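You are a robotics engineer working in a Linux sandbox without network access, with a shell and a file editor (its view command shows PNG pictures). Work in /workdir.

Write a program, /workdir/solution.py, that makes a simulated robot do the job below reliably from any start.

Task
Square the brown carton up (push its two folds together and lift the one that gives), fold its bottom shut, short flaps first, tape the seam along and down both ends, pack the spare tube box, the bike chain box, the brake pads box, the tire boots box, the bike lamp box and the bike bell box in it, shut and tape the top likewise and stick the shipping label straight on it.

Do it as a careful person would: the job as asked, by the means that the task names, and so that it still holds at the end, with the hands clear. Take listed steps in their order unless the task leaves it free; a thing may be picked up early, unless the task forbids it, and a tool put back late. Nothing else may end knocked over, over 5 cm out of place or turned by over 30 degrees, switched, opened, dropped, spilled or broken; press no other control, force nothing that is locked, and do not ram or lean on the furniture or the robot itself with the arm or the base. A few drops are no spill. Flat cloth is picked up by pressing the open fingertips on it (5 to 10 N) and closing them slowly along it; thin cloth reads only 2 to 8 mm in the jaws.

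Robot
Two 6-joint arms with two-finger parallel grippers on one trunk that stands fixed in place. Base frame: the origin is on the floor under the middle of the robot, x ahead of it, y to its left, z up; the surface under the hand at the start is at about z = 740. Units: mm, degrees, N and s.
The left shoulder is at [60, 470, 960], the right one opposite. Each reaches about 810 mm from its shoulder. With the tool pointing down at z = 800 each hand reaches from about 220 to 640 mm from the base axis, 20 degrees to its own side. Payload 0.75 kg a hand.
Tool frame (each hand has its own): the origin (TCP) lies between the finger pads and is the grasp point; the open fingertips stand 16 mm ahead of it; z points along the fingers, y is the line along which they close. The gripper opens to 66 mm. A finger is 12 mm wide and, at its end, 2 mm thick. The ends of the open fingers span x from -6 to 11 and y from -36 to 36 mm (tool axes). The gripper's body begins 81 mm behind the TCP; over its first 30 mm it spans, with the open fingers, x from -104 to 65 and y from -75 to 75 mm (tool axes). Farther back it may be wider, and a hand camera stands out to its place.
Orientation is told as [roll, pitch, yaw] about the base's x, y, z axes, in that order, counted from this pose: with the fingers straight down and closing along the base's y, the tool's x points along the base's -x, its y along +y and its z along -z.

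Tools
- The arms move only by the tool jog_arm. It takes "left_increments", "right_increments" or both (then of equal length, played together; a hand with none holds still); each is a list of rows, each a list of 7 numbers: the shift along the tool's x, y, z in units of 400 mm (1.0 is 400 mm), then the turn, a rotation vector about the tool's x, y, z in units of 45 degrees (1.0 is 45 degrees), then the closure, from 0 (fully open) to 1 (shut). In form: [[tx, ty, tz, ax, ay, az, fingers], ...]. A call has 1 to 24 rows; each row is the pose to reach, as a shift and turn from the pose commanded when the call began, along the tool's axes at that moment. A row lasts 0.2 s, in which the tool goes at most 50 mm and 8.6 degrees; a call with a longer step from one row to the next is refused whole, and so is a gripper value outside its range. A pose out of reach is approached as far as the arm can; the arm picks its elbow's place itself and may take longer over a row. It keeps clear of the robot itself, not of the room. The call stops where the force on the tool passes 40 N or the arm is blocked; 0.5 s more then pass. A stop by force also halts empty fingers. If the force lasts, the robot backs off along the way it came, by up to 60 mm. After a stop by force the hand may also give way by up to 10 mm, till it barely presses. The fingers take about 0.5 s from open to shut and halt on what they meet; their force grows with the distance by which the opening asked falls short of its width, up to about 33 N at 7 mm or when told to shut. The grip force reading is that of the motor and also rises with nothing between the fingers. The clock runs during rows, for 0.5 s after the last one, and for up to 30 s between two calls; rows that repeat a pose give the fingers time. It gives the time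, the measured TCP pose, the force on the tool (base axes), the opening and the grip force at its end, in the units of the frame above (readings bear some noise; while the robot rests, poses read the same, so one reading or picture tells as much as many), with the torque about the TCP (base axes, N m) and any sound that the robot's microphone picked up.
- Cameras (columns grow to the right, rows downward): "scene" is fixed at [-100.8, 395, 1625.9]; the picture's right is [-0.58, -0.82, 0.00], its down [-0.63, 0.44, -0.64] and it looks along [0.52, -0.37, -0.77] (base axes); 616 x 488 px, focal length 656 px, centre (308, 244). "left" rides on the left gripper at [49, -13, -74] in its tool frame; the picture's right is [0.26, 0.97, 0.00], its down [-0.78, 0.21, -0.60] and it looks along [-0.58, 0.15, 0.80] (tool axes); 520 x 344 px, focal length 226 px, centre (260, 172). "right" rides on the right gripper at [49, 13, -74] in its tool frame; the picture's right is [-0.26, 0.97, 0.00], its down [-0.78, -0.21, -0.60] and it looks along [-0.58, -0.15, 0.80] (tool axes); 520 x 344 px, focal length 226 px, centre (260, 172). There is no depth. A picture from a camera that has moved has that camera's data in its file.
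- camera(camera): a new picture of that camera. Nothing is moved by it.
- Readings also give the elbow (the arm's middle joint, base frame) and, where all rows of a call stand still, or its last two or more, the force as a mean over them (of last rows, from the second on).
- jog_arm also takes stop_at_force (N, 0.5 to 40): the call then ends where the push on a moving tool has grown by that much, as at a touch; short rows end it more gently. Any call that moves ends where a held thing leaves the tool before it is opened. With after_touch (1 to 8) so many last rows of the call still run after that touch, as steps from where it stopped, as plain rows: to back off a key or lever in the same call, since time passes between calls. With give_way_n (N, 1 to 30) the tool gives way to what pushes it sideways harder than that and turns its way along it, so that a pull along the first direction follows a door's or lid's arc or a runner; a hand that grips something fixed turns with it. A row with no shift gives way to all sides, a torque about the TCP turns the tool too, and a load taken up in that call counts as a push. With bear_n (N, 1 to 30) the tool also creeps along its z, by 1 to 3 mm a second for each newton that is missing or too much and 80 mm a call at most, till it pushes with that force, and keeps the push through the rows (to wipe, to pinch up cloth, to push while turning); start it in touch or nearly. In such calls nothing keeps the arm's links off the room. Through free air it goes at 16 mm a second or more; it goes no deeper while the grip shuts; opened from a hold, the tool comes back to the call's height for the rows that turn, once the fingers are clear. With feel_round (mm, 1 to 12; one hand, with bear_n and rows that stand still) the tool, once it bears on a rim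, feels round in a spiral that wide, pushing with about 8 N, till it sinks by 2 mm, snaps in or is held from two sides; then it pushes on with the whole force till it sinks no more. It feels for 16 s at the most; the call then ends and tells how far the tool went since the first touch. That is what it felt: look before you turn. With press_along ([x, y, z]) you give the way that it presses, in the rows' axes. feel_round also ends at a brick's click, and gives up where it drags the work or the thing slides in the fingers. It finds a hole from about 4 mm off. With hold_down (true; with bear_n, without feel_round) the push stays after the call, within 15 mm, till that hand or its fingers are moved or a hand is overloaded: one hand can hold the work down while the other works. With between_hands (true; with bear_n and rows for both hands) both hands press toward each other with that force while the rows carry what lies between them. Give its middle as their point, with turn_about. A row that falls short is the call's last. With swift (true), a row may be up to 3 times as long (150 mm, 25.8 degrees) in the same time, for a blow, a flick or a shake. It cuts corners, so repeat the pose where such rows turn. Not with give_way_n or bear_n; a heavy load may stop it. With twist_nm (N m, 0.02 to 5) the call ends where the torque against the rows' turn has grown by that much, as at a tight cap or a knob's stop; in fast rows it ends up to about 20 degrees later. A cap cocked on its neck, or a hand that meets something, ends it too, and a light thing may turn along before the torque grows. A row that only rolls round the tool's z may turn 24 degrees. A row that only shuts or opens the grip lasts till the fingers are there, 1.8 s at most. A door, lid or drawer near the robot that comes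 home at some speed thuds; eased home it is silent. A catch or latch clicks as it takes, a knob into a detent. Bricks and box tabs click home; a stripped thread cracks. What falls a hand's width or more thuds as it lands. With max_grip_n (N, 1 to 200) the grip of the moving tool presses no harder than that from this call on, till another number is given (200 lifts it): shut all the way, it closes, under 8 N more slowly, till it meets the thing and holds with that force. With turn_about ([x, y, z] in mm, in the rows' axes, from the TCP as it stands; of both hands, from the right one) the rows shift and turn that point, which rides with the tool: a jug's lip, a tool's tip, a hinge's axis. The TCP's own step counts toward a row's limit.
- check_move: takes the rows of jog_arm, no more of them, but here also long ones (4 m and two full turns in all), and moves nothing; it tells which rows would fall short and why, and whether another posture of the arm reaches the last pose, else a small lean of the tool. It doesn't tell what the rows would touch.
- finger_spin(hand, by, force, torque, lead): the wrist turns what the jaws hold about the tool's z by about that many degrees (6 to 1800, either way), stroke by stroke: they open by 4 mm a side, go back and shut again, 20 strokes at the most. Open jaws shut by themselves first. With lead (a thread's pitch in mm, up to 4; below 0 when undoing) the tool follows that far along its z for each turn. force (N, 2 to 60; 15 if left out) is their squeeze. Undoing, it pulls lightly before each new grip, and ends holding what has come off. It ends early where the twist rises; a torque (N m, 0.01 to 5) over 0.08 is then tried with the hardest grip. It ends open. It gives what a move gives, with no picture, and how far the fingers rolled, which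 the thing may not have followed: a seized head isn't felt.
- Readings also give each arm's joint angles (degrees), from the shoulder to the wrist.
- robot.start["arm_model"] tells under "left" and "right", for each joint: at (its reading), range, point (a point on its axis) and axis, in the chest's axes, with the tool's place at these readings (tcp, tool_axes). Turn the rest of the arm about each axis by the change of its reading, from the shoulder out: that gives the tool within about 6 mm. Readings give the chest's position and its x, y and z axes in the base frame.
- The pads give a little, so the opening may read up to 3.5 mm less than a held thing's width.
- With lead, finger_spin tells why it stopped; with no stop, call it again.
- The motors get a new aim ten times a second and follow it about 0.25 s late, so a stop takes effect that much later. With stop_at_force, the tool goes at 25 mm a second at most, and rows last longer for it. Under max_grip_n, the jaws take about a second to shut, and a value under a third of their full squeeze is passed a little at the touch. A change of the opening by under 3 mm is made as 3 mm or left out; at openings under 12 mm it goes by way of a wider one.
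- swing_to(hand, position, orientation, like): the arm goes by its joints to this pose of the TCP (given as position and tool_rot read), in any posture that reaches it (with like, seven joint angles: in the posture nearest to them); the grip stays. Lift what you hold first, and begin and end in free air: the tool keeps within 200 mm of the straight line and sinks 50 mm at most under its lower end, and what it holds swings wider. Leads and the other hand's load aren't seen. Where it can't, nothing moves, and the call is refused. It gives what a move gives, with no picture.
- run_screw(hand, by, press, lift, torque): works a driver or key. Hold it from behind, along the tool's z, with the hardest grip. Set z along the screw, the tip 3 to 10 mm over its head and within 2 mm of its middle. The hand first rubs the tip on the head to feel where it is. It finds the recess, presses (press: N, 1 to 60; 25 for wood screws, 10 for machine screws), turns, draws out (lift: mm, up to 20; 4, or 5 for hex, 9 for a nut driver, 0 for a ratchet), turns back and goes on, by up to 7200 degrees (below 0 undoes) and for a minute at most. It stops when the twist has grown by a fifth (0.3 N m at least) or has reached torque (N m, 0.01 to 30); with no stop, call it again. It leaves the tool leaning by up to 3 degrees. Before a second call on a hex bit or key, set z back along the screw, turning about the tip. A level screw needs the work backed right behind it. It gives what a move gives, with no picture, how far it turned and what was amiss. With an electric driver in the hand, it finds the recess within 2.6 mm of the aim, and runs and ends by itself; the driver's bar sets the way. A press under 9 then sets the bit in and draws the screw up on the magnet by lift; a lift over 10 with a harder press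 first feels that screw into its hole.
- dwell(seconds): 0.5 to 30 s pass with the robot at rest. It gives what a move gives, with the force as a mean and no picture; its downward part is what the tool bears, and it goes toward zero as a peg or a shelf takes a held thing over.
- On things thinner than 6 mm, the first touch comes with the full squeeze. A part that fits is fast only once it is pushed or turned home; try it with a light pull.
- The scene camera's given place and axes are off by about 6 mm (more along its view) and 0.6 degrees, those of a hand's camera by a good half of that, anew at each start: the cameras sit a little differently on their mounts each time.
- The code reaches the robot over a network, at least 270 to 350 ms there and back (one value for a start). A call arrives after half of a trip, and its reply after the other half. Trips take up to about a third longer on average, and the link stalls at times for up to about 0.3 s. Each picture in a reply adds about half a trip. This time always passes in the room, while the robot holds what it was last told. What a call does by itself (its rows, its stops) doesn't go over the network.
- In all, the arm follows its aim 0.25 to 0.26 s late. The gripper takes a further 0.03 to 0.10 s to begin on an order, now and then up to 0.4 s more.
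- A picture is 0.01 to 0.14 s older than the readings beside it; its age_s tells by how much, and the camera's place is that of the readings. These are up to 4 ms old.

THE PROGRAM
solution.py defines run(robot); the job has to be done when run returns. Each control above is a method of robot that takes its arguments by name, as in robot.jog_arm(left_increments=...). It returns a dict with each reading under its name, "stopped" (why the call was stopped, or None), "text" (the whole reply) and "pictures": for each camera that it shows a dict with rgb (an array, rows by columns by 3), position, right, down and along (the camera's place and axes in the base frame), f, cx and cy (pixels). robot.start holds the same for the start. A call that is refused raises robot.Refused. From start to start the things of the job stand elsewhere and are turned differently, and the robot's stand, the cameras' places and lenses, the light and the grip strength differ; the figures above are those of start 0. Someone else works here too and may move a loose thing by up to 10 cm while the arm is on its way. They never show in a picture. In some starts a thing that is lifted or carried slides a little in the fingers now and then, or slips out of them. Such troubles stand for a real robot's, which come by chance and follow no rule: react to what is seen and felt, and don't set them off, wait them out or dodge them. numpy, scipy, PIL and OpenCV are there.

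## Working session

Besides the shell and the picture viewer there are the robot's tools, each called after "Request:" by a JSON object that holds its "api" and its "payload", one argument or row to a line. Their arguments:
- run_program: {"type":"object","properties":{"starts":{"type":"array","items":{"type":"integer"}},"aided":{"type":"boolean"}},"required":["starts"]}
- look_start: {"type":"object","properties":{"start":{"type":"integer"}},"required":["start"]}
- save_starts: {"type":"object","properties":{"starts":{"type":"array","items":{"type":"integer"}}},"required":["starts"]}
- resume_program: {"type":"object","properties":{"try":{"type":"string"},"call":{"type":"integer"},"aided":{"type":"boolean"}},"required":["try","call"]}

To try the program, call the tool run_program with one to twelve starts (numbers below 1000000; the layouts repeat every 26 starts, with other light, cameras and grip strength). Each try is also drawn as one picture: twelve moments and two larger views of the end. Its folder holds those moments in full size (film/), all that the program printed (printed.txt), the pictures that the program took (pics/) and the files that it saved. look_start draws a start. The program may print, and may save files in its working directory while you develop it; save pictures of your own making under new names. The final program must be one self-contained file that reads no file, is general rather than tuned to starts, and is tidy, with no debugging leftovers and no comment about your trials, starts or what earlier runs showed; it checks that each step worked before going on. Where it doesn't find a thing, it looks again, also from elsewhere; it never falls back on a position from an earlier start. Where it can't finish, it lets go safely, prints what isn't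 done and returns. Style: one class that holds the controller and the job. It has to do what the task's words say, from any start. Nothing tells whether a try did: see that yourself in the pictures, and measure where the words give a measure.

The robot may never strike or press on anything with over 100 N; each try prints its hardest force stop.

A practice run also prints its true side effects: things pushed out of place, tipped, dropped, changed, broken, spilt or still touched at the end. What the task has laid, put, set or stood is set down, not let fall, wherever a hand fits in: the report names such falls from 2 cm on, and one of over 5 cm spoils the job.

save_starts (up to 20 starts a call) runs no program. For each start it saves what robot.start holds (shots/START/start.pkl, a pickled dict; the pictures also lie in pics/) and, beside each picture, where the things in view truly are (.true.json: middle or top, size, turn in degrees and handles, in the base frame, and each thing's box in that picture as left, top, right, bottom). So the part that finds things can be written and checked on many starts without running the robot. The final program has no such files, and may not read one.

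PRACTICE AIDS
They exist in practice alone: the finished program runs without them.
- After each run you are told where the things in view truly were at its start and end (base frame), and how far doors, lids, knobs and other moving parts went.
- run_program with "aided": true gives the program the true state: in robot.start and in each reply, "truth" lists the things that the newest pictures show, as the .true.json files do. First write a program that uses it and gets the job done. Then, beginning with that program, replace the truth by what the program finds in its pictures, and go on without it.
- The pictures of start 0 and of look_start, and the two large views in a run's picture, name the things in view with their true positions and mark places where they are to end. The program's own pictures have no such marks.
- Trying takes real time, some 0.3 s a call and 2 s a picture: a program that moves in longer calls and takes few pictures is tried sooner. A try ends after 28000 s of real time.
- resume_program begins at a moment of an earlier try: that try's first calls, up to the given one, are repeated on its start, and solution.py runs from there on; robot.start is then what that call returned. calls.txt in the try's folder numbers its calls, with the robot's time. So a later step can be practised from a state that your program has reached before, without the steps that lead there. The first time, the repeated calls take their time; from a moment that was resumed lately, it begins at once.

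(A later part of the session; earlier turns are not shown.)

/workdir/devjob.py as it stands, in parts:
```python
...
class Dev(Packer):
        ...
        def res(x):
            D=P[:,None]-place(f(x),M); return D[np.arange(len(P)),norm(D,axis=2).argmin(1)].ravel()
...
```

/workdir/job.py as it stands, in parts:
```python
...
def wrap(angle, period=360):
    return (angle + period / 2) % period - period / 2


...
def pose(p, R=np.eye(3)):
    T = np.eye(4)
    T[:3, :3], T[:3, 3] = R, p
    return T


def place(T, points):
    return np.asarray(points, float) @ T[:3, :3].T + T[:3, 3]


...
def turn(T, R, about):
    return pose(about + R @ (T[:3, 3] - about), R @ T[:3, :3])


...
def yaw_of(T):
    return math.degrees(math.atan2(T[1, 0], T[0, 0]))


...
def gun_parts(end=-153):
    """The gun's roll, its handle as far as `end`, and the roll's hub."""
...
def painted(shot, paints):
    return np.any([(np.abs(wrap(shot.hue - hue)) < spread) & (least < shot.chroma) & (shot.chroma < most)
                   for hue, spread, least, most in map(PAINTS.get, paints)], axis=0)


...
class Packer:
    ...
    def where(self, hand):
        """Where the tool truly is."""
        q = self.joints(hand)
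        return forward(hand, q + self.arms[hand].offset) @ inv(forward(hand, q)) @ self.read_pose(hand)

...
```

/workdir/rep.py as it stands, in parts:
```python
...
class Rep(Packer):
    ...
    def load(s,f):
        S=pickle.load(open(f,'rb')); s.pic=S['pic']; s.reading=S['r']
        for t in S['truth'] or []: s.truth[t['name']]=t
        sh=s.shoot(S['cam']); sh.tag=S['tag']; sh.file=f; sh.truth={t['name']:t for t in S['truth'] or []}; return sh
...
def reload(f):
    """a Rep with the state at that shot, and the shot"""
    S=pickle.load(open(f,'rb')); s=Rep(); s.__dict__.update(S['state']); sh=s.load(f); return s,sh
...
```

View /workdir/v/a.png

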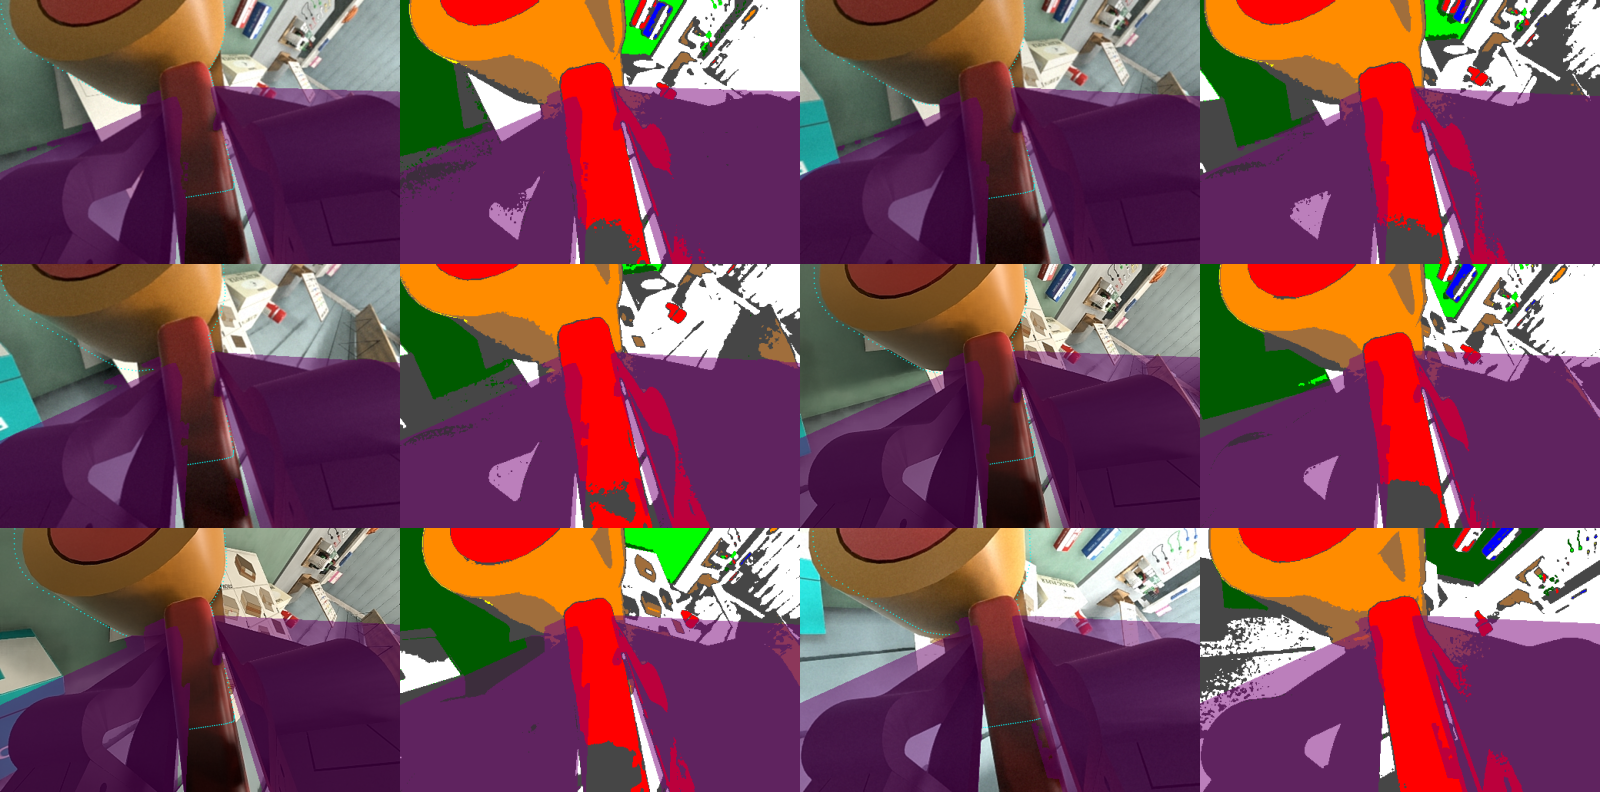

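```bash
cd /workdir && cat > t21.py <<'E'
from rep import *
F=[f for r in ('073_start0','073_start1','073_start2/','073_start7','073_start8','073_start21') for f in sorted(glob.glob(f'/workdir/runs/{r.strip("/")}/shot_*right.pkl')) if 'look_at_gun' in pickle.load(open(f,'rb'))['tag']]
ims=[]
for f in F:
    s,shot=reload(f); hand=s.where('right'); roll,handle,hub=gun_parts(-75); eye=s.eye(shot); red=painted(shot,['red']); g=shot.truth.get('red tape gun')
    t=time.time(); res=[]
    for pitch in (0,7,14,-6):
        held=lambda x: pose(x[:3],ry(pitch+x[3]))@HELD
        scene=lambda x:[(eye,[place(hand@held(x),p) for p in P]) for P in ([roll,handle],[handle],[hub])]
        x,h=fit([shot]*3,[red|painted(shot,CARD),red,red],scene,[8,1,8,10],(24,16,10,6,4,4))
        res.append((h.sum()/(len(h)+20),len(h),x+[0,0,0,pitch]))
    sh,n,x=max(res,key=lambda r:r[0]); T=hand@pose(x[:3],ry(x[3]))@HELD
    print(f[18:-10],' '.join('%.2f'%r[0] for r in res),n,x,'truth',*((T[:3,:3].T@(place(s.frame,g['centre'])-T[:3,3]),'%.1f'%(g['tilt']-np.degrees(np.arccos(T[2,2]))),'%.1f'%wrap(g['yaw']+yaw_of(s.frame)-yaw_of(T),180)) if g else ()),'g',s.gap('right'))
E
python3 t21.py
```

```text
start0/shot_0259 0.46 0.46 0.45 0.44 194 [-1.2 -0.8  2.1 -0.4] truth [-4.6  0.5  1.3] -0.8 -0.6 g 21.8
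start0/shot_0269 0.42 0.42 0.32 0.41 184 [-2.3 -0.1  3.7  0.8] truth [-1.  -1.1  3.7] 1.9 -3.3 g 21.8
start0/shot_0322 0.50 0.49 0.48 0.44 182 [-0.2 -1.2  2.3 -0. ] truth [-4.4 -0.7  0.5] -1.0 -0.5 g 21.8
start0/shot_0332 0.39 0.31 0.30 0.38 174 [-0.2 -0.   4.7  1.3] truth [-1.6 -0.6  3.1] 1.5 -3.4 g 21.8
start0/shot_0383 0.46 0.47 0.47 0.42 189 [-0.8 -1.4  0.8  0.5] truth [-4.3 -0.4  1.2] -0.8 0.1 g 21.8
start0/shot_0393 0.35 0.40 0.30 0.33 179 [-1.2 -0.2  2.5  1.4] truth [-1.9 -0.6  3. ] 1.4 -3.4 g 21.8
start0/shot_0397 0.29 0.25 0.27 0.28 177 [-0.7 -0.3  7.8  6.3] truth [-3.4 -0.6  3.7] 5.3 -11.4 g 21.8
start0/shot_0401 0.28 0.27 0.14 0.27 174 [ 1.8  0.3 10.2  6. ] truth [-3.8 -0.8  4.3] 4.4 -8.5 g 21.8
start1/shot_0267 0.31 0.28 0.32 0.31 192 [ 0.3 -0.7  4.4  1.2] truth [-1.1  0.7  1.2] -1.3 0.7 g 21.8
start1/shot_0277 0.40 0.31 0.31 0.40 189 [-1.2 -0.5  4.   0.8] truth [-0.9 -1.7 -0. ] 1.7 -1.9 g 21.8
start1/shot_0344 0.30 0.31 0.30 0.31 188 [-1.5 -0.4  5.   1. ] truth [-1.4  1.3  1.3] -1.4 0.5 g 21.8
start1/shot_0354 0.33 0.33 0.32 0.33 192 [  1.3  -0.  -11.  -11.1] truth [ 8.1 -0.5 -2. ] -7.8 17.7 g 21.8
start1/shot_0360 0.25 0.24 0.25 0.25 185 [-0.8  0.   7.2  4.1] truth [-3.  -0.7 -1.1] 4.7 -17.9 g 21.8
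start1/shot_0875 0.34 0.35 0.36 0.34 188 [-1.3 -0.3  3.5  0.3] truth [-0.2  1.5  0.9] -1.6 0.6 g 21.8
start1/shot_0885 0.34 0.32 0.32 0.41 182 [-1.4 -0.2  4.5  0.3] truth [-1.9 -0.8  0. ] 1.2 -1.6 g 21.8
start1/shot_0918 0.36 0.36 0.38 0.38 191 [-1.  -0.4  4.   0.8] truth [-1.  2.  1.] -1.9 0.3 g 21.8
start1/shot_0928 0.38 0.29 0.28 0.37 174 [-1.4  0.2  6.   1.4] truth [-2.9 -1.   0.6] 2.1 -4.0 g 21.8
start1/shot_0934 0.28 0.30 0.28 0.27 187 [0.3 0.4 2.2 0.6] truth [ 0.6  0.6 -1.9] 1.4 -5.8 g 21.9
start2/shot_0286 0.37 0.38 0.24 0.29 196 [-1.4 -0.3  1.1  4.8] truth [-2.4 -1.5  0.8] -0.4 -0.5 g 21.8
start2/shot_0296 0.37 0.37 0.38 0.31 213 [-1.8  0.  -2.3  2.3] truth [0.8 2.8 2.8] -1.8 2.8 g 21.8
start2/shot_0302 0.32 0.38 0.39 0.33 202 [-1.2  0.3  9.4 12.5] truth [-4.1  3.2  2.4] 9.8 -36.2 g 21.8
start2/shot_0888 0.40 0.40 0.40 0.34 201 [-1.6 -0.5  1.1  7.2] truth [-3.  -1.   0.6] -0.4 -0.8 g 21.8
start2/shot_0900 0.47 0.47 0.47 0.40 205 [-2.8  0.9  1.   7.4] truth [-0.2  2.7  3.4] 0.8 -1.0 g 21.8
start2/shot_0906 0.31 0.33 0.37 0.32 207 [ 0.3  0.7  9.6 16.3] truth [-3.3  2.9  2. ] 8.6 -32.6 g 21.8
start7/shot_0388 0.58 0.58 0.58 0.54 173 [-2.8 -0.7  0.9 -0.9] truth [-4.2  0.   0.4] -0.3 -0.9 g 21.8
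start7/shot_0400 0.41 0.45 0.40 0.45 189 [-3.3  0.  -0.2 -1.7] truth [-0.9 -0.7  3.5] 0.2 -0.0 g 21.8
start7/shot_0404 0.36 0.29 0.23 0.31 180 [-2.8  0.6  4.7  1.1] truth [-0.6 -1.1  3. ] 2.0 -4.4 g 21.8
start7/shot_0408 0.30 0.30 0.30 0.31 178 [-0.3  1.4 -2.3 -3.7] truth [2.8 0.9 1. ] -1.9 3.6 g 21.8
start7/shot_0480 0.58 0.58 0.58 0.57 178 [-2.1 -1.3  1.5 -0.7] truth [-4.5 -0.3  0.3] -1.2 -0.7 g 21.8
start7/shot_0490 0.41 0.42 0.43 0.43 189 [-2.5 -0.  -1.9 -2.9] truth [ 1.8 -1.4  3.1] -1.2 2.4 g 21.8
start7/shot_0494 0.37 0.36 0.23 0.32 174 [-2.6  1.   4.4  2.2] truth [-0.9 -0.5  3.7] 2.6 -6.3 g 21.8
start7/shot_0498 0.27 0.30 0.31 0.25 175 [ 0.3  1.5 -0.1 -2.6] truth [2.9 0.3 0.8] -1.8 2.1 g 21.8
start7/shot_0572 0.52 0.52 0.52 0.52 189 [-2.2 -0.5  2.  -1. ] truth [-5.  -0.2  0.1] 0.1 -1.4 g 21.8
start7/shot_0583 0.47 0.33 0.34 0.34 182 [-2.7  0.1  4.4 -0.8] truth [-0.2 -0.4  4.3] 1.0 -2.8 g 21.8
start7/shot_0587 0.33 0.24 0.23 0.29 184 [-1.1 -1.1  5.6 -0.8] truth [-0.3 -1.8  3.5] 0.6 -1.7 g 21.8
start7/shot_0591 0.29 0.26 0.28 0.28 171 [ 1.9  4.  -6.5 -8.4] truth [7.9 2.9 0.3] -5.7 10.4 g 21.8
start8/shot_0279 0.42 0.43 0.43 0.35 172 [-2.9 -1.1 -1.2  7.7] truth [ 2.1 -0.6 -2.9] -0.6 0.4 g 21.8
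start8/shot_0292 0.31 0.22 0.26 0.32 170 [-4.1 -0.5  1.3  5. ] truth [-0.7  2.7 -1.2] 2.2 -3.8 g 21.8
start8/shot_0298 0.21 0.20 0.20 0.24 173 [-3.1 -1.4  7.8 11.9] truth [-2.4  3.5 -1.1] 9.7 -37.2 g 22.1
start8/shot_0378 0.48 0.48 0.48 0.43 168 [-2.7 -0.9 -0.8  0.6] truth [ 2.5 -0.4 -1.4] -0.4 0.2 g 21.8
start8/shot_0387 0.25 0.24 0.26 0.25 189 [-4.7  1.1  9.3 10.2] truth [-5.1  3.4 -0.2] 8.2 -17.3 g 21.8
start8/shot_0393 0.27 0.27 0.26 0.22 172 [-3.  -0.7  5.8  8.6] truth [-2.1  2.8 -2.4] 8.8 -33.8 g 22.1
start8/shot_0424 0.37 0.38 0.37 0.28 171 [-4.3 -0.6 -1.  10.1] truth [ 3.  -0.7 -2.7] 0.1 -0.4 g 21.8
start8/shot_0433 0.21 0.23 0.24 0.32 174 [-4.7 -0.3 -0.3  5.5] truth [ 1.4  1.9 -0.5] 0.0 0.6 g 21.8
start8/shot_0439 0.25 0.26 0.26 0.25 162 [-1.7 -1.   8.7 15. ] truth [-3.5  2.9 -2. ] 8.9 -34.3 g 22.1
start21/shot_0400 0.38 0.43 0.41 0.38 180 [ 1.  -0.5  2.3  1.2] truth [-0.8 -0.1 -0. ] -0.9 -0.1 g 21.7
start21/shot_0413 0.30 0.29 0.30 0.29 151 [ 1.1 -0.5  3.8  3. ] truth [-1.9  1.8 -0.4] 2.0 -4.8 g 21.7
start21/shot_0417 0.17 0.19 0.24 0.18 154 [1.7 0.1 6.  6.8] truth [-2.   1.8 -0.9] 5.3 -11.5 g 22.0
start21/shot_0421 0.17 0.21 0.20 0.13 146 [  6.3   0.6 -12.1 -10.2] truth [10.5  1.9 -2.2] -9.2 17.7 g 22.0
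start21/shot_0465 0.43 0.43 0.43 0.40 174 [-0.2 -0.5  2.   0.2] truth [-1.  -0.4  0.1] -1.5 0.1 g 21.7
start21/shot_0507 0.47 0.47 0.47 0.45 170 [-0.7 -0.4  2.  -0.1] truth [-1.6 -0.3  0.3] -1.0 0.1 g 21.7
```

```bash
cd /workdir && cat > t21.py <<'E'
from rep import *
F=[f for r in ('073_start0','073_start1','073_start2/','073_start7','073_start8','073_start21') for f in sorted(glob.glob(f'/workdir/runs/{r.strip("/")}/shot_*right.pkl')) if 'look_at_gun' in pickle.load(open(f,'rb'))['tag']]
out={}
for f in F:
  s,shot=reload(f); hand=s.where('right'); roll,handle,hub=gun_parts(-75); eye=s.eye(shot); red=painted(shot,['red']); g=shot.truth.get('red tape gun'); H=shot.hidden.copy(); line=f[18:-10]
  for mode in 'ABC':
    res=[]; shot.hidden=H if mode=='A' else H&False
    for pitch in (0,7,14,-6):
        held=(lambda x: pose([x[0],x[1],2.5],ry(pitch+x[3]))@HELD@pose([-42,-16,0],rz(x[2]))@pose([42,16,0])) if mode!='C' else (lambda x: pose(x[:3]+[-1.5,0,2.5],ry(pitch+x[3]))@HELD)
        scene=lambda x:[(eye,[place(hand@held(x),p) for p in P]) for P in ([roll,handle],[handle],[hub])]
        x,h=fit([shot]*3,[red|painted(shot,CARD),red,red],scene,[4,1,1,5],(14,10,6,4,4))
        res.append((h.sum()/(len(h)+20),len(h),x+[0,0,0,pitch],hand@held(x)))
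    sh,n,x,T=max(res,key=lambda r:r[0]); e=g['tilt']-np.degrees(np.arccos(T[2,2]))
    line+=' | %.2f %s e%.1f'%(sh,x,e); out.setdefault(mode,[]).append(e)
  print(line)
for m in out: print(m,np.std(out[m]),np.abs(out[m]).max())
E
python3 t21.py | cut -c1-170
```

```text
start0/shot_0259 | 0.49 [-1.2 -0.8  0.2 -0.3] e-0.9 | 0.55 [-1.3 -0.6  0.2 -0.2] e-1.0 | 0.55 [ 0.2 -0.4 -0.4 -0.1] e-1.0
start0/shot_0269 | 0.39 [-2.1 -0.1 -0.  -0.1] e1.1 | 0.45 [-2.  -0.2 -0.1 -0.1] e1.1 | 0.44 [-0.6 -0.2 -0.4 -0.5] e0.8
start0/shot_0322 | 0.48 [-0.2 -1.1  0.1  0.1] e-1.1 | 0.59 [-0.2 -0.7  0.2  0.2] e-1.2 | 0.54 [ 1.2 -0.6 -0.5  0.3] e-1.4
start0/shot_0332 | 0.38 [-0.  -0.   0.1 -0.4] e0.1 | 0.45 [ 0.3  0.  -0.4  0.4] e0.7 | 0.45 [ 1.4 -0.1  0.2 -0.2] e0.3
start0/shot_0383 | 0.49 [-0.9 -1.1  0.6  1.1] e-1.4 | 0.51 [-1.4 -1.2  0.7  0.5] e-0.8 | 0.49 [ 0.5 -0.7 -2.   0.9] e-1.2
start0/shot_0393 | 0.41 [-1.2 -0.1  0.2  1.2] e1.3 | 0.47 [-1.1 -0.4  0.1  1. ] e1.1 | 0.47 [ 0.5 -0.2 -1.4  0.2] e0.5
start0/shot_0397 | 0.30 [0.2 0.5 1.3 0.3] e0.5 | 0.45 [0.5 0.4 0.4 1.9] e1.7 | 0.46 [ 1.7  0.4 -0.1  2.3] e2.0
start0/shot_0401 | 0.27 [ 2.5  0.9  1.  -0.2] e-0.6 | 0.35 [ 2.4  0.8  0.7 -0. ] e-0.5 | 0.44 [4.  0.7 1.8 2.9] e1.9
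start1/shot_0267 | 0.35 [ 0.8 -0.5  1.  -1. ] e0.9 | 0.45 [ 0.7 -0.3  0.7 -0.8] e0.6 | 0.43 [ 2.  -0.3  0.2  0.2] e-0.4
start1/shot_0277 | 0.38 [-0.9 -0.4  0.3 -0.6] e0.5 | 0.47 [-0.9 -0.4  0.3 -0.5] e0.6 | 0.47 [ 0.5 -0.4  0.4  0. ] e1.0
start1/shot_0344 | 0.38 [-0.8 -0.4  1.1 -2. ] e1.4 | 0.49 [-0.9 -0.2  0.9 -1.9] e1.3 | 0.45 [ 0.4 -0.1  0.3 -0.5] e-0.0
start1/shot_0354 | 0.38 [-1.4 -0.4  0.3 -1.1] e0.2 | 0.47 [-1.4 -0.3  0.2 -0.9] e0.4 | 0.48 [ 0.  -0.4  0.4 -0.6] e0.7
start1/shot_0360 | 0.30 [ 0.5  0.7  1.7 -1.5] e-0.7 | 0.37 [ 0.3  0.9  1.5 -1. ] e-0.2 | 0.45 [1.  0.6 1.2 1.7] e2.4
start1/shot_0875 | 0.39 [-0.8 -0.4  0.9 -1.4] e0.0 | 0.51 [-1.  -0.2  0.7 -1. ] e-0.4 | 0.49 [ 0.4 -0.2  0.1 -0.3] e-1.1
start1/shot_0885 | 0.38 [-1.  -0.1  0.2 -1.4] e-0.1 | 0.48 [-1.  -0.   0.2 -1.3] e-0.1 | 0.48 [ 0.5 -0.1  0.8 -0.7] e0.4
start1/shot_0918 | 0.40 [-0.5 -0.6  0.9 -1.1] e-0.1 | 0.48 [-0.5 -0.4  0.7 -1. ] e-0.1 | 0.46 [ 0.7 -0.3 -0.  -0.2] e-0.9
start1/shot_0928 | 0.36 [-0.9  0.2  0.2 -1.2] e-0.1 | 0.46 [-0.9  0.4  0.2 -1.1] e0.0 | 0.50 [ 0.5  0.2  0.9 -0.3] e0.7
start1/shot_0934 | 0.34 [ 1.  -0.1  1.8 -1.9] e-1.0 | 0.42 [ 0.7  0.4  1.6 -0.9] e-0.1 | 0.43 [1.6 0.3 0.9 1.6] e2.3
start2/shot_0286 | 0.31 [-1.5 -0.2  0.3  5.6] e-1.2 | 0.51 [-1.4  0.1  0.5  5.5] e-1.2 | 0.45 [-0.8  0.3 -1.5  5.1] e-0.8
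start2/shot_0296 | 0.43 [-2.3 -0.2  0.1  6.6] e1.7 | 0.49 [-2.3 -0.3  0.   6.5] e1.7 | 0.53 [-0.7 -0.1 -1.   5.8] e1.0
start2/shot_0302 | 0.43 [-0.8  0.4  0.3  5. ] e2.6 | 0.50 [-0.8  0.4  0.3  4.7] e2.3 | 0.45 [ 0.7  0.5 -0.5  4.9] e2.5
start2/shot_0888 | 0.37 [-1.6 -0.3  0.4  8.1] e-1.2 | 0.52 [-1.6 -0.2  0.4  8.1] e-1.2 | 0.48 [-0.2  0.  -0.8  8.3] e-1.4
start2/shot_0900 | 0.45 [-3.6  0.8  0.3  7.8] e1.0 | 0.46 [-2.9  0.8 -0.1  9. ] e2.0 | 0.51 [-1.3  0.9 -1.2  7.8] e1.0
start2/shot_0906 | 0.39 [0.4 0.8 0.4 7.8] e0.5 | 0.48 [-0.4  0.9  0.9  6.3] e-1.0 | 0.38 [0.9 0.9 0.3 7.9] e0.6
start7/shot_0388 | 0.53 [-3.5 -0.6  0.4 -0.1] e-1.0 | 0.63 [-3.7 -0.9  0.3 -0.2] e-0.9 | 0.67 [-1.4 -0.5 -1.5 -0.6] e-0.6
start7/shot_0400 | 0.47 [-4.7 -0.  -0.2  0.7] e2.2 | 0.48 [-4.2 -0.3 -0.6  1.5] e2.8 | 0.53 [-2.9 -0.  -2.  -0.9] e0.8
start7/shot_0404 | 0.32 [-2.4  1.3  0.2 -0.6] e0.6 | 0.48 [-2.5  2.   0.4 -0.2] e1.0 | 0.46 [-1.3  1.8  1.   1.2] e2.1
start7/shot_0408 | 0.31 [-0.8  1.2  0.5 -1. ] e0.2 | 0.43 [-2.   1.3  0.9  3.8] e4.1 | 0.44 [-0.6  1.3  1.1  1.1] e1.9
start7/shot_0480 | 0.57 [-2.4 -1.3  0.   0.1] e-1.9 | 0.67 [-2.9 -1.1  0.3 -0.1] e-1.7 | 0.66 [-0.7 -0.8 -1.1 -0.3] e-1.6
start7/shot_0490 | 0.46 [-2.6 -0.  -0.5  1.2] e2.1 | 0.51 [-3.2 -0.2 -0.2  0.2] e1.2 | 0.53 [-1.5 -0.  -1.6 -0.9] e0.4
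start7/shot_0494 | 0.39 [-2.7  1.5  1.  -0.5] e0.4 | 0.50 [-2.8  1.5  0.8 -0.2] e0.6 | 0.45 [-0.9  1.5  0.4  1.3] e1.8
start7/shot_0498 | 0.31 [ 0.1  1.4  0.4 -1.2] e-0.6 | 0.36 [-1.1  2.1 -0.   0.2] e0.5 | 0.41 [0.1 1.7 2.4 1.8] e1.7
start7/shot_0572 | 0.54 [-2.4 -0.8 -0.1 -0.7] e-0.1 | 0.65 [-2.3 -0.5 -0.  -0.8] e-0.1 | 0.65 [-0.8 -0.5 -0.3 -0.9] e0.0
start7/shot_0583 | 0.45 [-2.4  0.1 -0.1 -2. ] e-0.0 | 0.48 [-2.5  0.2 -0.1 -1.9] e0.1 | 0.48 [-1.   0.1  0.8 -1.6] e0.3
start7/shot_0587 | 0.30 [-0.6  1.   0.6 -2.2] e-0.5 | 0.40 [-1.1  1.6  1.8 -2.6] e-0.9 | 0.45 [-0.6  1.4  1.9  0.9] e1.9
start7/shot_0591 | 0.30 [ 0.3  1.1  1.2 -3.9] e-2.1 | 0.35 [-1.9  1.4  0.4  7.6] e7.2 | 0.46 [0.6 1.2 3.7 0.7] e1.6
start8/shot_0279 | 0.34 [-4.  -0.7  1.3  8.8] e-1.5 | 0.41 [-4.1 -0.9  1.   8.9] e-1.6 | 0.53 [-1.5 -0.4 -3.5  8.6] e-1.3
start8/shot_0292 | 0.34 [-3.9  0.5  0.7  5.8] e2.9 | 0.32 [-2.5 -0.7 -0.1 -0.5] e-2.3 | 0.46 [-1.4 -0.5 -3.3  3.4] e0.9
start8/shot_0298 | 0.30 [-2.1 -0.7  2.1  4.1] e2.2 | 0.39 [-1.9 -0.4  2.3  3.7] e1.9 | 0.30 [-0.5  0.2 -2.   7.1] e5.2
start8/shot_0378 | 0.36 [-3.9 -0.3  0.9  2.6] e-1.8 | 0.38 [-3.9 -0.9  0.7  2.3] e-1.6 | 0.58 [-1.3 -0.6 -2.9  1.2] e-0.9
start8/shot_0387 | 0.36 [-4.3  0.4  0.1  3.3] e2.7 | 0.35 [-3.8 -0.  -0.4  4.1] e3.4 | 0.46 [-1.4 -0.1 -2.6  0.9] e0.7
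start8/shot_0393 | 0.35 [-2.7 -0.1  2.3  2.3] e2.7 | 0.37 [-2.6  0.1  2.6  2. ] e2.4 | 0.29 [-1.2  1.  -3.1  5. ] e5.3
start8/shot_0424 | 0.24 [-4.2  0.2  0.1 14.6] e-4.0 | 0.40 [-5.4 -1.1 -0.2 10. ] e0.2 | 0.48 [-4.1 -1.1 -2.1 10.5] e-0.3
start8/shot_0433 | 0.28 [-4.9  0.1  0.   8.4] e2.4 | 0.42 [-4.1 -0.4 -0.6  9.4] e3.2 | 0.46 [-2.3 -0.2 -2.1  6.8] e1.0
start8/shot_0439 | 0.33 [-2.1 -0.5  1.8  5.7] e-0.1 | 0.42 [-2.1 -0.4  1.8  5.7] e-0.1 | 0.36 [-1.2  0.1 -1.7  8.1] e2.2
start21/shot_0400 | 0.43 [ 1.  -0.5  0.1  1.3] e-1.0 | 0.57 [ 0.9 -0.5 -0.1  1.2] e-0.9 | 0.52 [ 1.8 -0.6  0.1  0.7] e-0.4
start21/shot_0413 | 0.29 [ 1.2 -0.7 -0.3  2.3] e1.5 | 0.45 [ 1.2 -0.8 -0.4  1.9] e1.1 | 0.42 [ 2.3 -0.9 -0.   0.1] e-0.3
start21/shot_0417 | 0.23 [ 2.4  0.7  1.7 -0.3] e-0.4 | 0.30 [ 2.4  0.9  1.9 -0.1] e-0.3 | 0.29 [3.4 0.7 0.6 4. ] e3.0
start21/shot_0421 | 0.18 [ 3.9  0.9  2.6 -9.4] e-8.6 | 0.33 [ 1.3  0.7 -1.3  9.1] e6.3 | 0.30 [5.3 1.  1.9 3.5] e1.8
start21/shot_0465 | 0.47 [-0.3 -0.4  0.1  0.4] e-1.7 | 0.60 [-0.3 -0.3  0.1  0.4] e-1.7 | 0.60 [ 1.2 -0.2 -0.4  0.3] e-1.6
start21/shot_0507 | 0.51 [-0.8 -0.4  0.1  0.1] e-1.2 | 0.60 [-0.8 -0.3  0.   0.1] e-1.2 | 0.62 [ 0.7 -0.2 -0.5 -0. ] e-1.1
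A 1.8870582927903405 8.600094352182467
B 1.8950140256530552 7.1702965744674
C 1.5373944011564962 5.282693596897616
```

```bash
cd /workdir && cat > t21.py <<'E'
from rep import *
F=[f for r in ('073_start0','073_start1','073_start2/','073_start7','073_start8','073_start21') for f in sorted(glob.glob(f'/workdir/runs/{r.strip("/")}/shot_*right.pkl')) if 'look_at_gun' in pickle.load(open(f,'rb'))['tag']]
out={}; 
for f in F:
  s,shot=reload(f); hand=s.where('right'); roll,handle,hub=gun_parts(-75); eye=s.eye(shot); red=painted(shot,['red']); g=shot.truth.get('red tape gun'); shot.hidden[:]=False; line=f[18:-10]
  for mode in 'DE':
    res=[]; first='take_gun' in shot.tag
    z=1 if first or mode=='D' else z0
    for pitch in (0,7,14,-6):
        held=lambda x: pose(x[:3]+[-1.5,0,z],ry(pitch+x[3]))@turn(HELD,rot(x[4]*HELD[:3,2]),np.zeros(3))
        scene=lambda x:[(eye,[place(hand@held(x),p) for p in P]) for P in ([roll,handle],[handle],[hub])]
        x,h=fit([shot]*3,[red|painted(shot,CARD),red,red],scene,[4,1,1 if first or mode=='D' else .05,5,1],(14,10,6,4,4))
        res.append((h.sum()/(len(h)+20),len(h),x+[0,0,z,pitch,0],hand@held(x)))
    sh,n,x,T=max(res,key=lambda r:r[0]); e=g['tilt']-np.degrees(np.arccos(T[2,2]))
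    if first: z0=x[2]
    line+=' | %.2f %s e%.1f'%(sh,x,e); out.setdefault(mode,[]).append((e,sh))
  if not first and abs(out['D'][-1][0])>1.8 or abs(e)>1.8: print(line)
for m in out: print(m,np.std(out[m],0),np.abs(out[m]).max(0),np.min(out[m],0)[1])
E
python3 t21.py | cut -c1-170
```

```text
start0/shot_0401 | 0.44 [3.7 0.5 4.4 1.4 0.8] e0.7 | 0.37 [2.6 0.8 1.1 4.6 0.1] e3.2
start2/shot_0302 | 0.49 [0.7 0.5 2.1 4.4 0.3] e2.0 | 0.48 [0.2 0.6 1.1 2.4 0.9] e0.1
start7/shot_0498 | 0.40 [-0.1  1.9  2.6  5.5  0.8] e4.8 | 0.35 [0.4 1.9 1.5 4.2 1.2] e3.7
start7/shot_0591 | 0.49 [ 1.2  1.   7.  -0.5  1.2] e0.7 | 0.33 [-1.1  1.3  2.7  9.   0.4] e8.3
start8/shot_0298 | 0.40 [0.3 0.2 0.6 4.5 1.5] e2.6 | 0.42 [ 0.3  0.5 -0.8  4.   1.2] e2.1
start8/shot_0393 | 0.41 [-0.3  0.7  0.3  1.9  1.8] e2.3 | 0.43 [-0.3  0.9 -0.4  1.5  1.8] e2.0
start21/shot_0421 | 0.28 [ 0.8  1.6 -3.1 15.2 -3.5] e11.3 | 0.33 [ 2.9  0.7  3.   8.4 -1.1] e5.7
D [1.9 0.1] [11.3  0.7] 0.2840909090909091
E [1.7 0.1] [8.3 0.7] 0.3236514522821577
```

```bash
cd /workdir && sed -n '/== tape1/,/TROUBLE/p' runs/073_start8/log.txt | cut -c1-150 | grep -v 'bend\|set_grip' | head -60; sed -n '/== tape1/,/SAVED/p' runs/073_start2/log.txt | cut -c1-150 | grep -v 'bend\|set_grip' | sed -n '/take_gun/,$p' | head -60
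```

```text
== tape1
  at 404,-102,50 = 12
   fit locate<see_gun 0 0.57 [-0.2  0.7  0. ]
  true red tape gun off [ 0.3 -0.1] -0.1 z 769.0 tilt 0
#276 take_gun r[454 -332 754]e[0 2 -1]F[-4 0 2]g22.2
   fit look_at_gun<take_gun held 0.50 [-4.2 -0.5 -0.9  8.6]
   fit carton_stays<confirm_carton stays 0.79 [  0.7  -0.3 136. ]
#289 press_top l[336 -47 937]e[1 -2 11]F[0 0 10]
#290 press_top l[337 -46 926]e[2 -1 1]F[3 -6 20]
#291 roll roller[-3 -151 -24]g21.8 T0.33
   fit look_at_gun<tape held 0.52 [-2.9 -0.5 -1.1  3.1]
#293 roll roller[-1 -129 -28]g21.8 T0.29
#294 roll roller[2 -119 -25]g22.9 T1.18 rip
#295 roll roller[4 -115 0]g23.2 T1.00 rip
#296 roll roller[6 -112 18]g22.3 T0.21
#297 roll roller[0 -113 15]g22.1 T0.22 rip
   fit look_at_gun<tape held 0.34 [-1.9  0.5 -0.6  6.4]
#299 roll roller[-3 -121 9]g21.9 T0.44
#300 roll roller[-8 -92 4]g24.6 T1.43
#301 roll roller[0 -24 11]g25.3 T0.34 rip
#302 tape l[337 -43 938]e[2 2 -3]F[1 -1 -5]
#303 tape l[257 20 984]e[-1 0 -1]F[4 -10 -1]
#308 press_top l[412 -45 926]e[-2 -2 2]F[0 1 3]
#309 press_top l[413 -45 924]e[-1 -2 0]F[6 -3 20]
#310 roll roller[-2 21 5]g24.6 T0.48 rip, rip, rip
#311 roll roller[-5 68 0]g24.8 T0.41 rip, rip
#312 roll roller[-7 106 -5]g24.6 T0.31 rip, rip
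#313 roll roller[-7 116 -6]g24.6 T0.27 rip
#314 roll roller[0 117 12]g21.9 T0.46
#315 roll roller[-1 124 14]g21.8 T0.50
#316 roll roller[-1 135 7]g21.8 T0.44
#317 roll roller[0 136 -6]g21.9 T0.47
#318 roll roller[3 121 -9]g23.7 T1.12 rip
#319 roll roller[3 120 -23]g23.6 T1.08 rip
#320 roll roller[3 120 -35]g23.6 T1.07
#321 roll roller[2 118 -32]g23.6 T0.43 snap
#322 roll roller[2 119 -32]g23.6 T0.37
#323 roll roller[2 120 -32]g23.6 T0.44
#324 roll roller[2 122 -32]g23.6 T0.45
#325 roll roller[2 123 -32]g23.6 T0.50
#326 roll roller[2 124 -32]g23.6 T0.40
#327 roll roller[0 160 58]g22.6 T0.27
#328 tape l[413 -43 969]e[-1 0 -4]F[3 -3 -4]
TROUBLE 328 too little tape has run off the roll ['seal', 'tape']
#283 take_gun r[454 -350 753]e[-1 0 -2]F[-2 0 3]g22.0
   fit look_at_gun<take_gun held 0.47 [-1.5  0.4  0.7  5.5]
   fit carton_stays<confirm_carton stays 0.60 [-1.1  2.1 50. ]
#293 press_top l[331 -51 938]e[3 -2 12]F[1 -2 12]
#294 press_top l[330 -51 925]e[3 -2 -1]F[3 -8 22]
#295 roll roller[-2 -151 -23]g21.8 T0.24
   fit look_at_gun<tape held 0.55 [-2.2 -0.1  1.6  5.8]
#297 roll roller[-1 -131 -30]g21.8 T0.28
#298 roll roller[3 -120 -27]g22.7 T1.11 rip
#299 roll roller[7 -115 1]g23.1 T1.05 rip, rip
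#300 roll roller[7 -106 18]g22.0 T0.21
#301 roll roller[-1 -111 14]g21.8 T0.22
   fit look_at_gun<tape held 0.49 [-0.8  0.6  1.8  4.8]
#303 roll roller[0 -113 12]g21.8 T0.66 rip
#304 roll roller[1 -36 11]g22.0 T0.23 rip, rip, rip
#305 roll roller[1 -23 11]g22.0 T0.33
#306 tape l[328 -46 939]e[1 2 -2]F[2 -2 -5]
#307 tape l[253 16 986]e[2 -1 1]F[4 -11 -1]
#312 press_top l[407 -49 927]e[0 -1 3]F[1 -2 3]
#313 press_top l[407 -49 923]e[0 -1 -1]F[7 -5 21]
#314 roll roller[0 20 10]g21.8 T0.49 rip, rip
#315 roll roller[-1 61 7]g22.0 T0.63 rip, rip
#316 roll roller[-4 98 5]g22.0 T0.75 rip, rip
#317 roll roller[-4 107 4]g22.2 T0.76 rip
#318 roll roller[-1 118 11]g21.8 T0.49
#319 roll roller[-2 123 13]g21.8 T0.49
#320 roll roller[-1 135 8]g21.8 T0.46
#321 roll roller[-1 136 -7]g21.8 T0.39
#322 roll roller[3 119 -9]g22.9 T1.01 rip
#323 roll roller[2 119 -24]g22.9 T0.99
#324 roll roller[2 118 -31]g22.9 T1.00 rip
#325 roll roller[3 117 -28]g22.9 T0.47
#326 roll roller[2 117 -27]g22.9 T0.40 snap
#327 roll roller[2 118 -27]g22.9 T0.35
#328 roll roller[2 120 -27]g22.9 T0.46
#329 roll roller[2 122 -27]g22.9 T0.43
#330 roll roller[2 123 -27]g22.9 T0.45
#331 roll roller[-2 160 58]g22.4 T0.30
#332 tape l[407 -48 974]e[0 0 0]F[11 -9 0]
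#343 put_gun_back r[454 -350 755]e[0 0 -1]F[-2 -1 4]g55.9
   fit locate<see_carton 0 0.79 [ 1.  -0.3 -0.3]
   fit see_carton<find carton 0.90 [-0.3  0.4  0.6 -1.5  0.   0.   0.2  6.3]
  carton [ 396.8 -106.8  921. ] from expected [0.7 0.1] 0.3
  true kbf=90 ktf=1 kw=92 fbf=90 ftf=0 lbf=96 ltf=0 lw=87 rbf=99 rw=87 off [-2.  -2.3 -0.5  0.8] 1.2 | seen skew -1.5 [100.  100.   90.2  96.3]
SAVED tape1 call 351 t 1029 real 949
```

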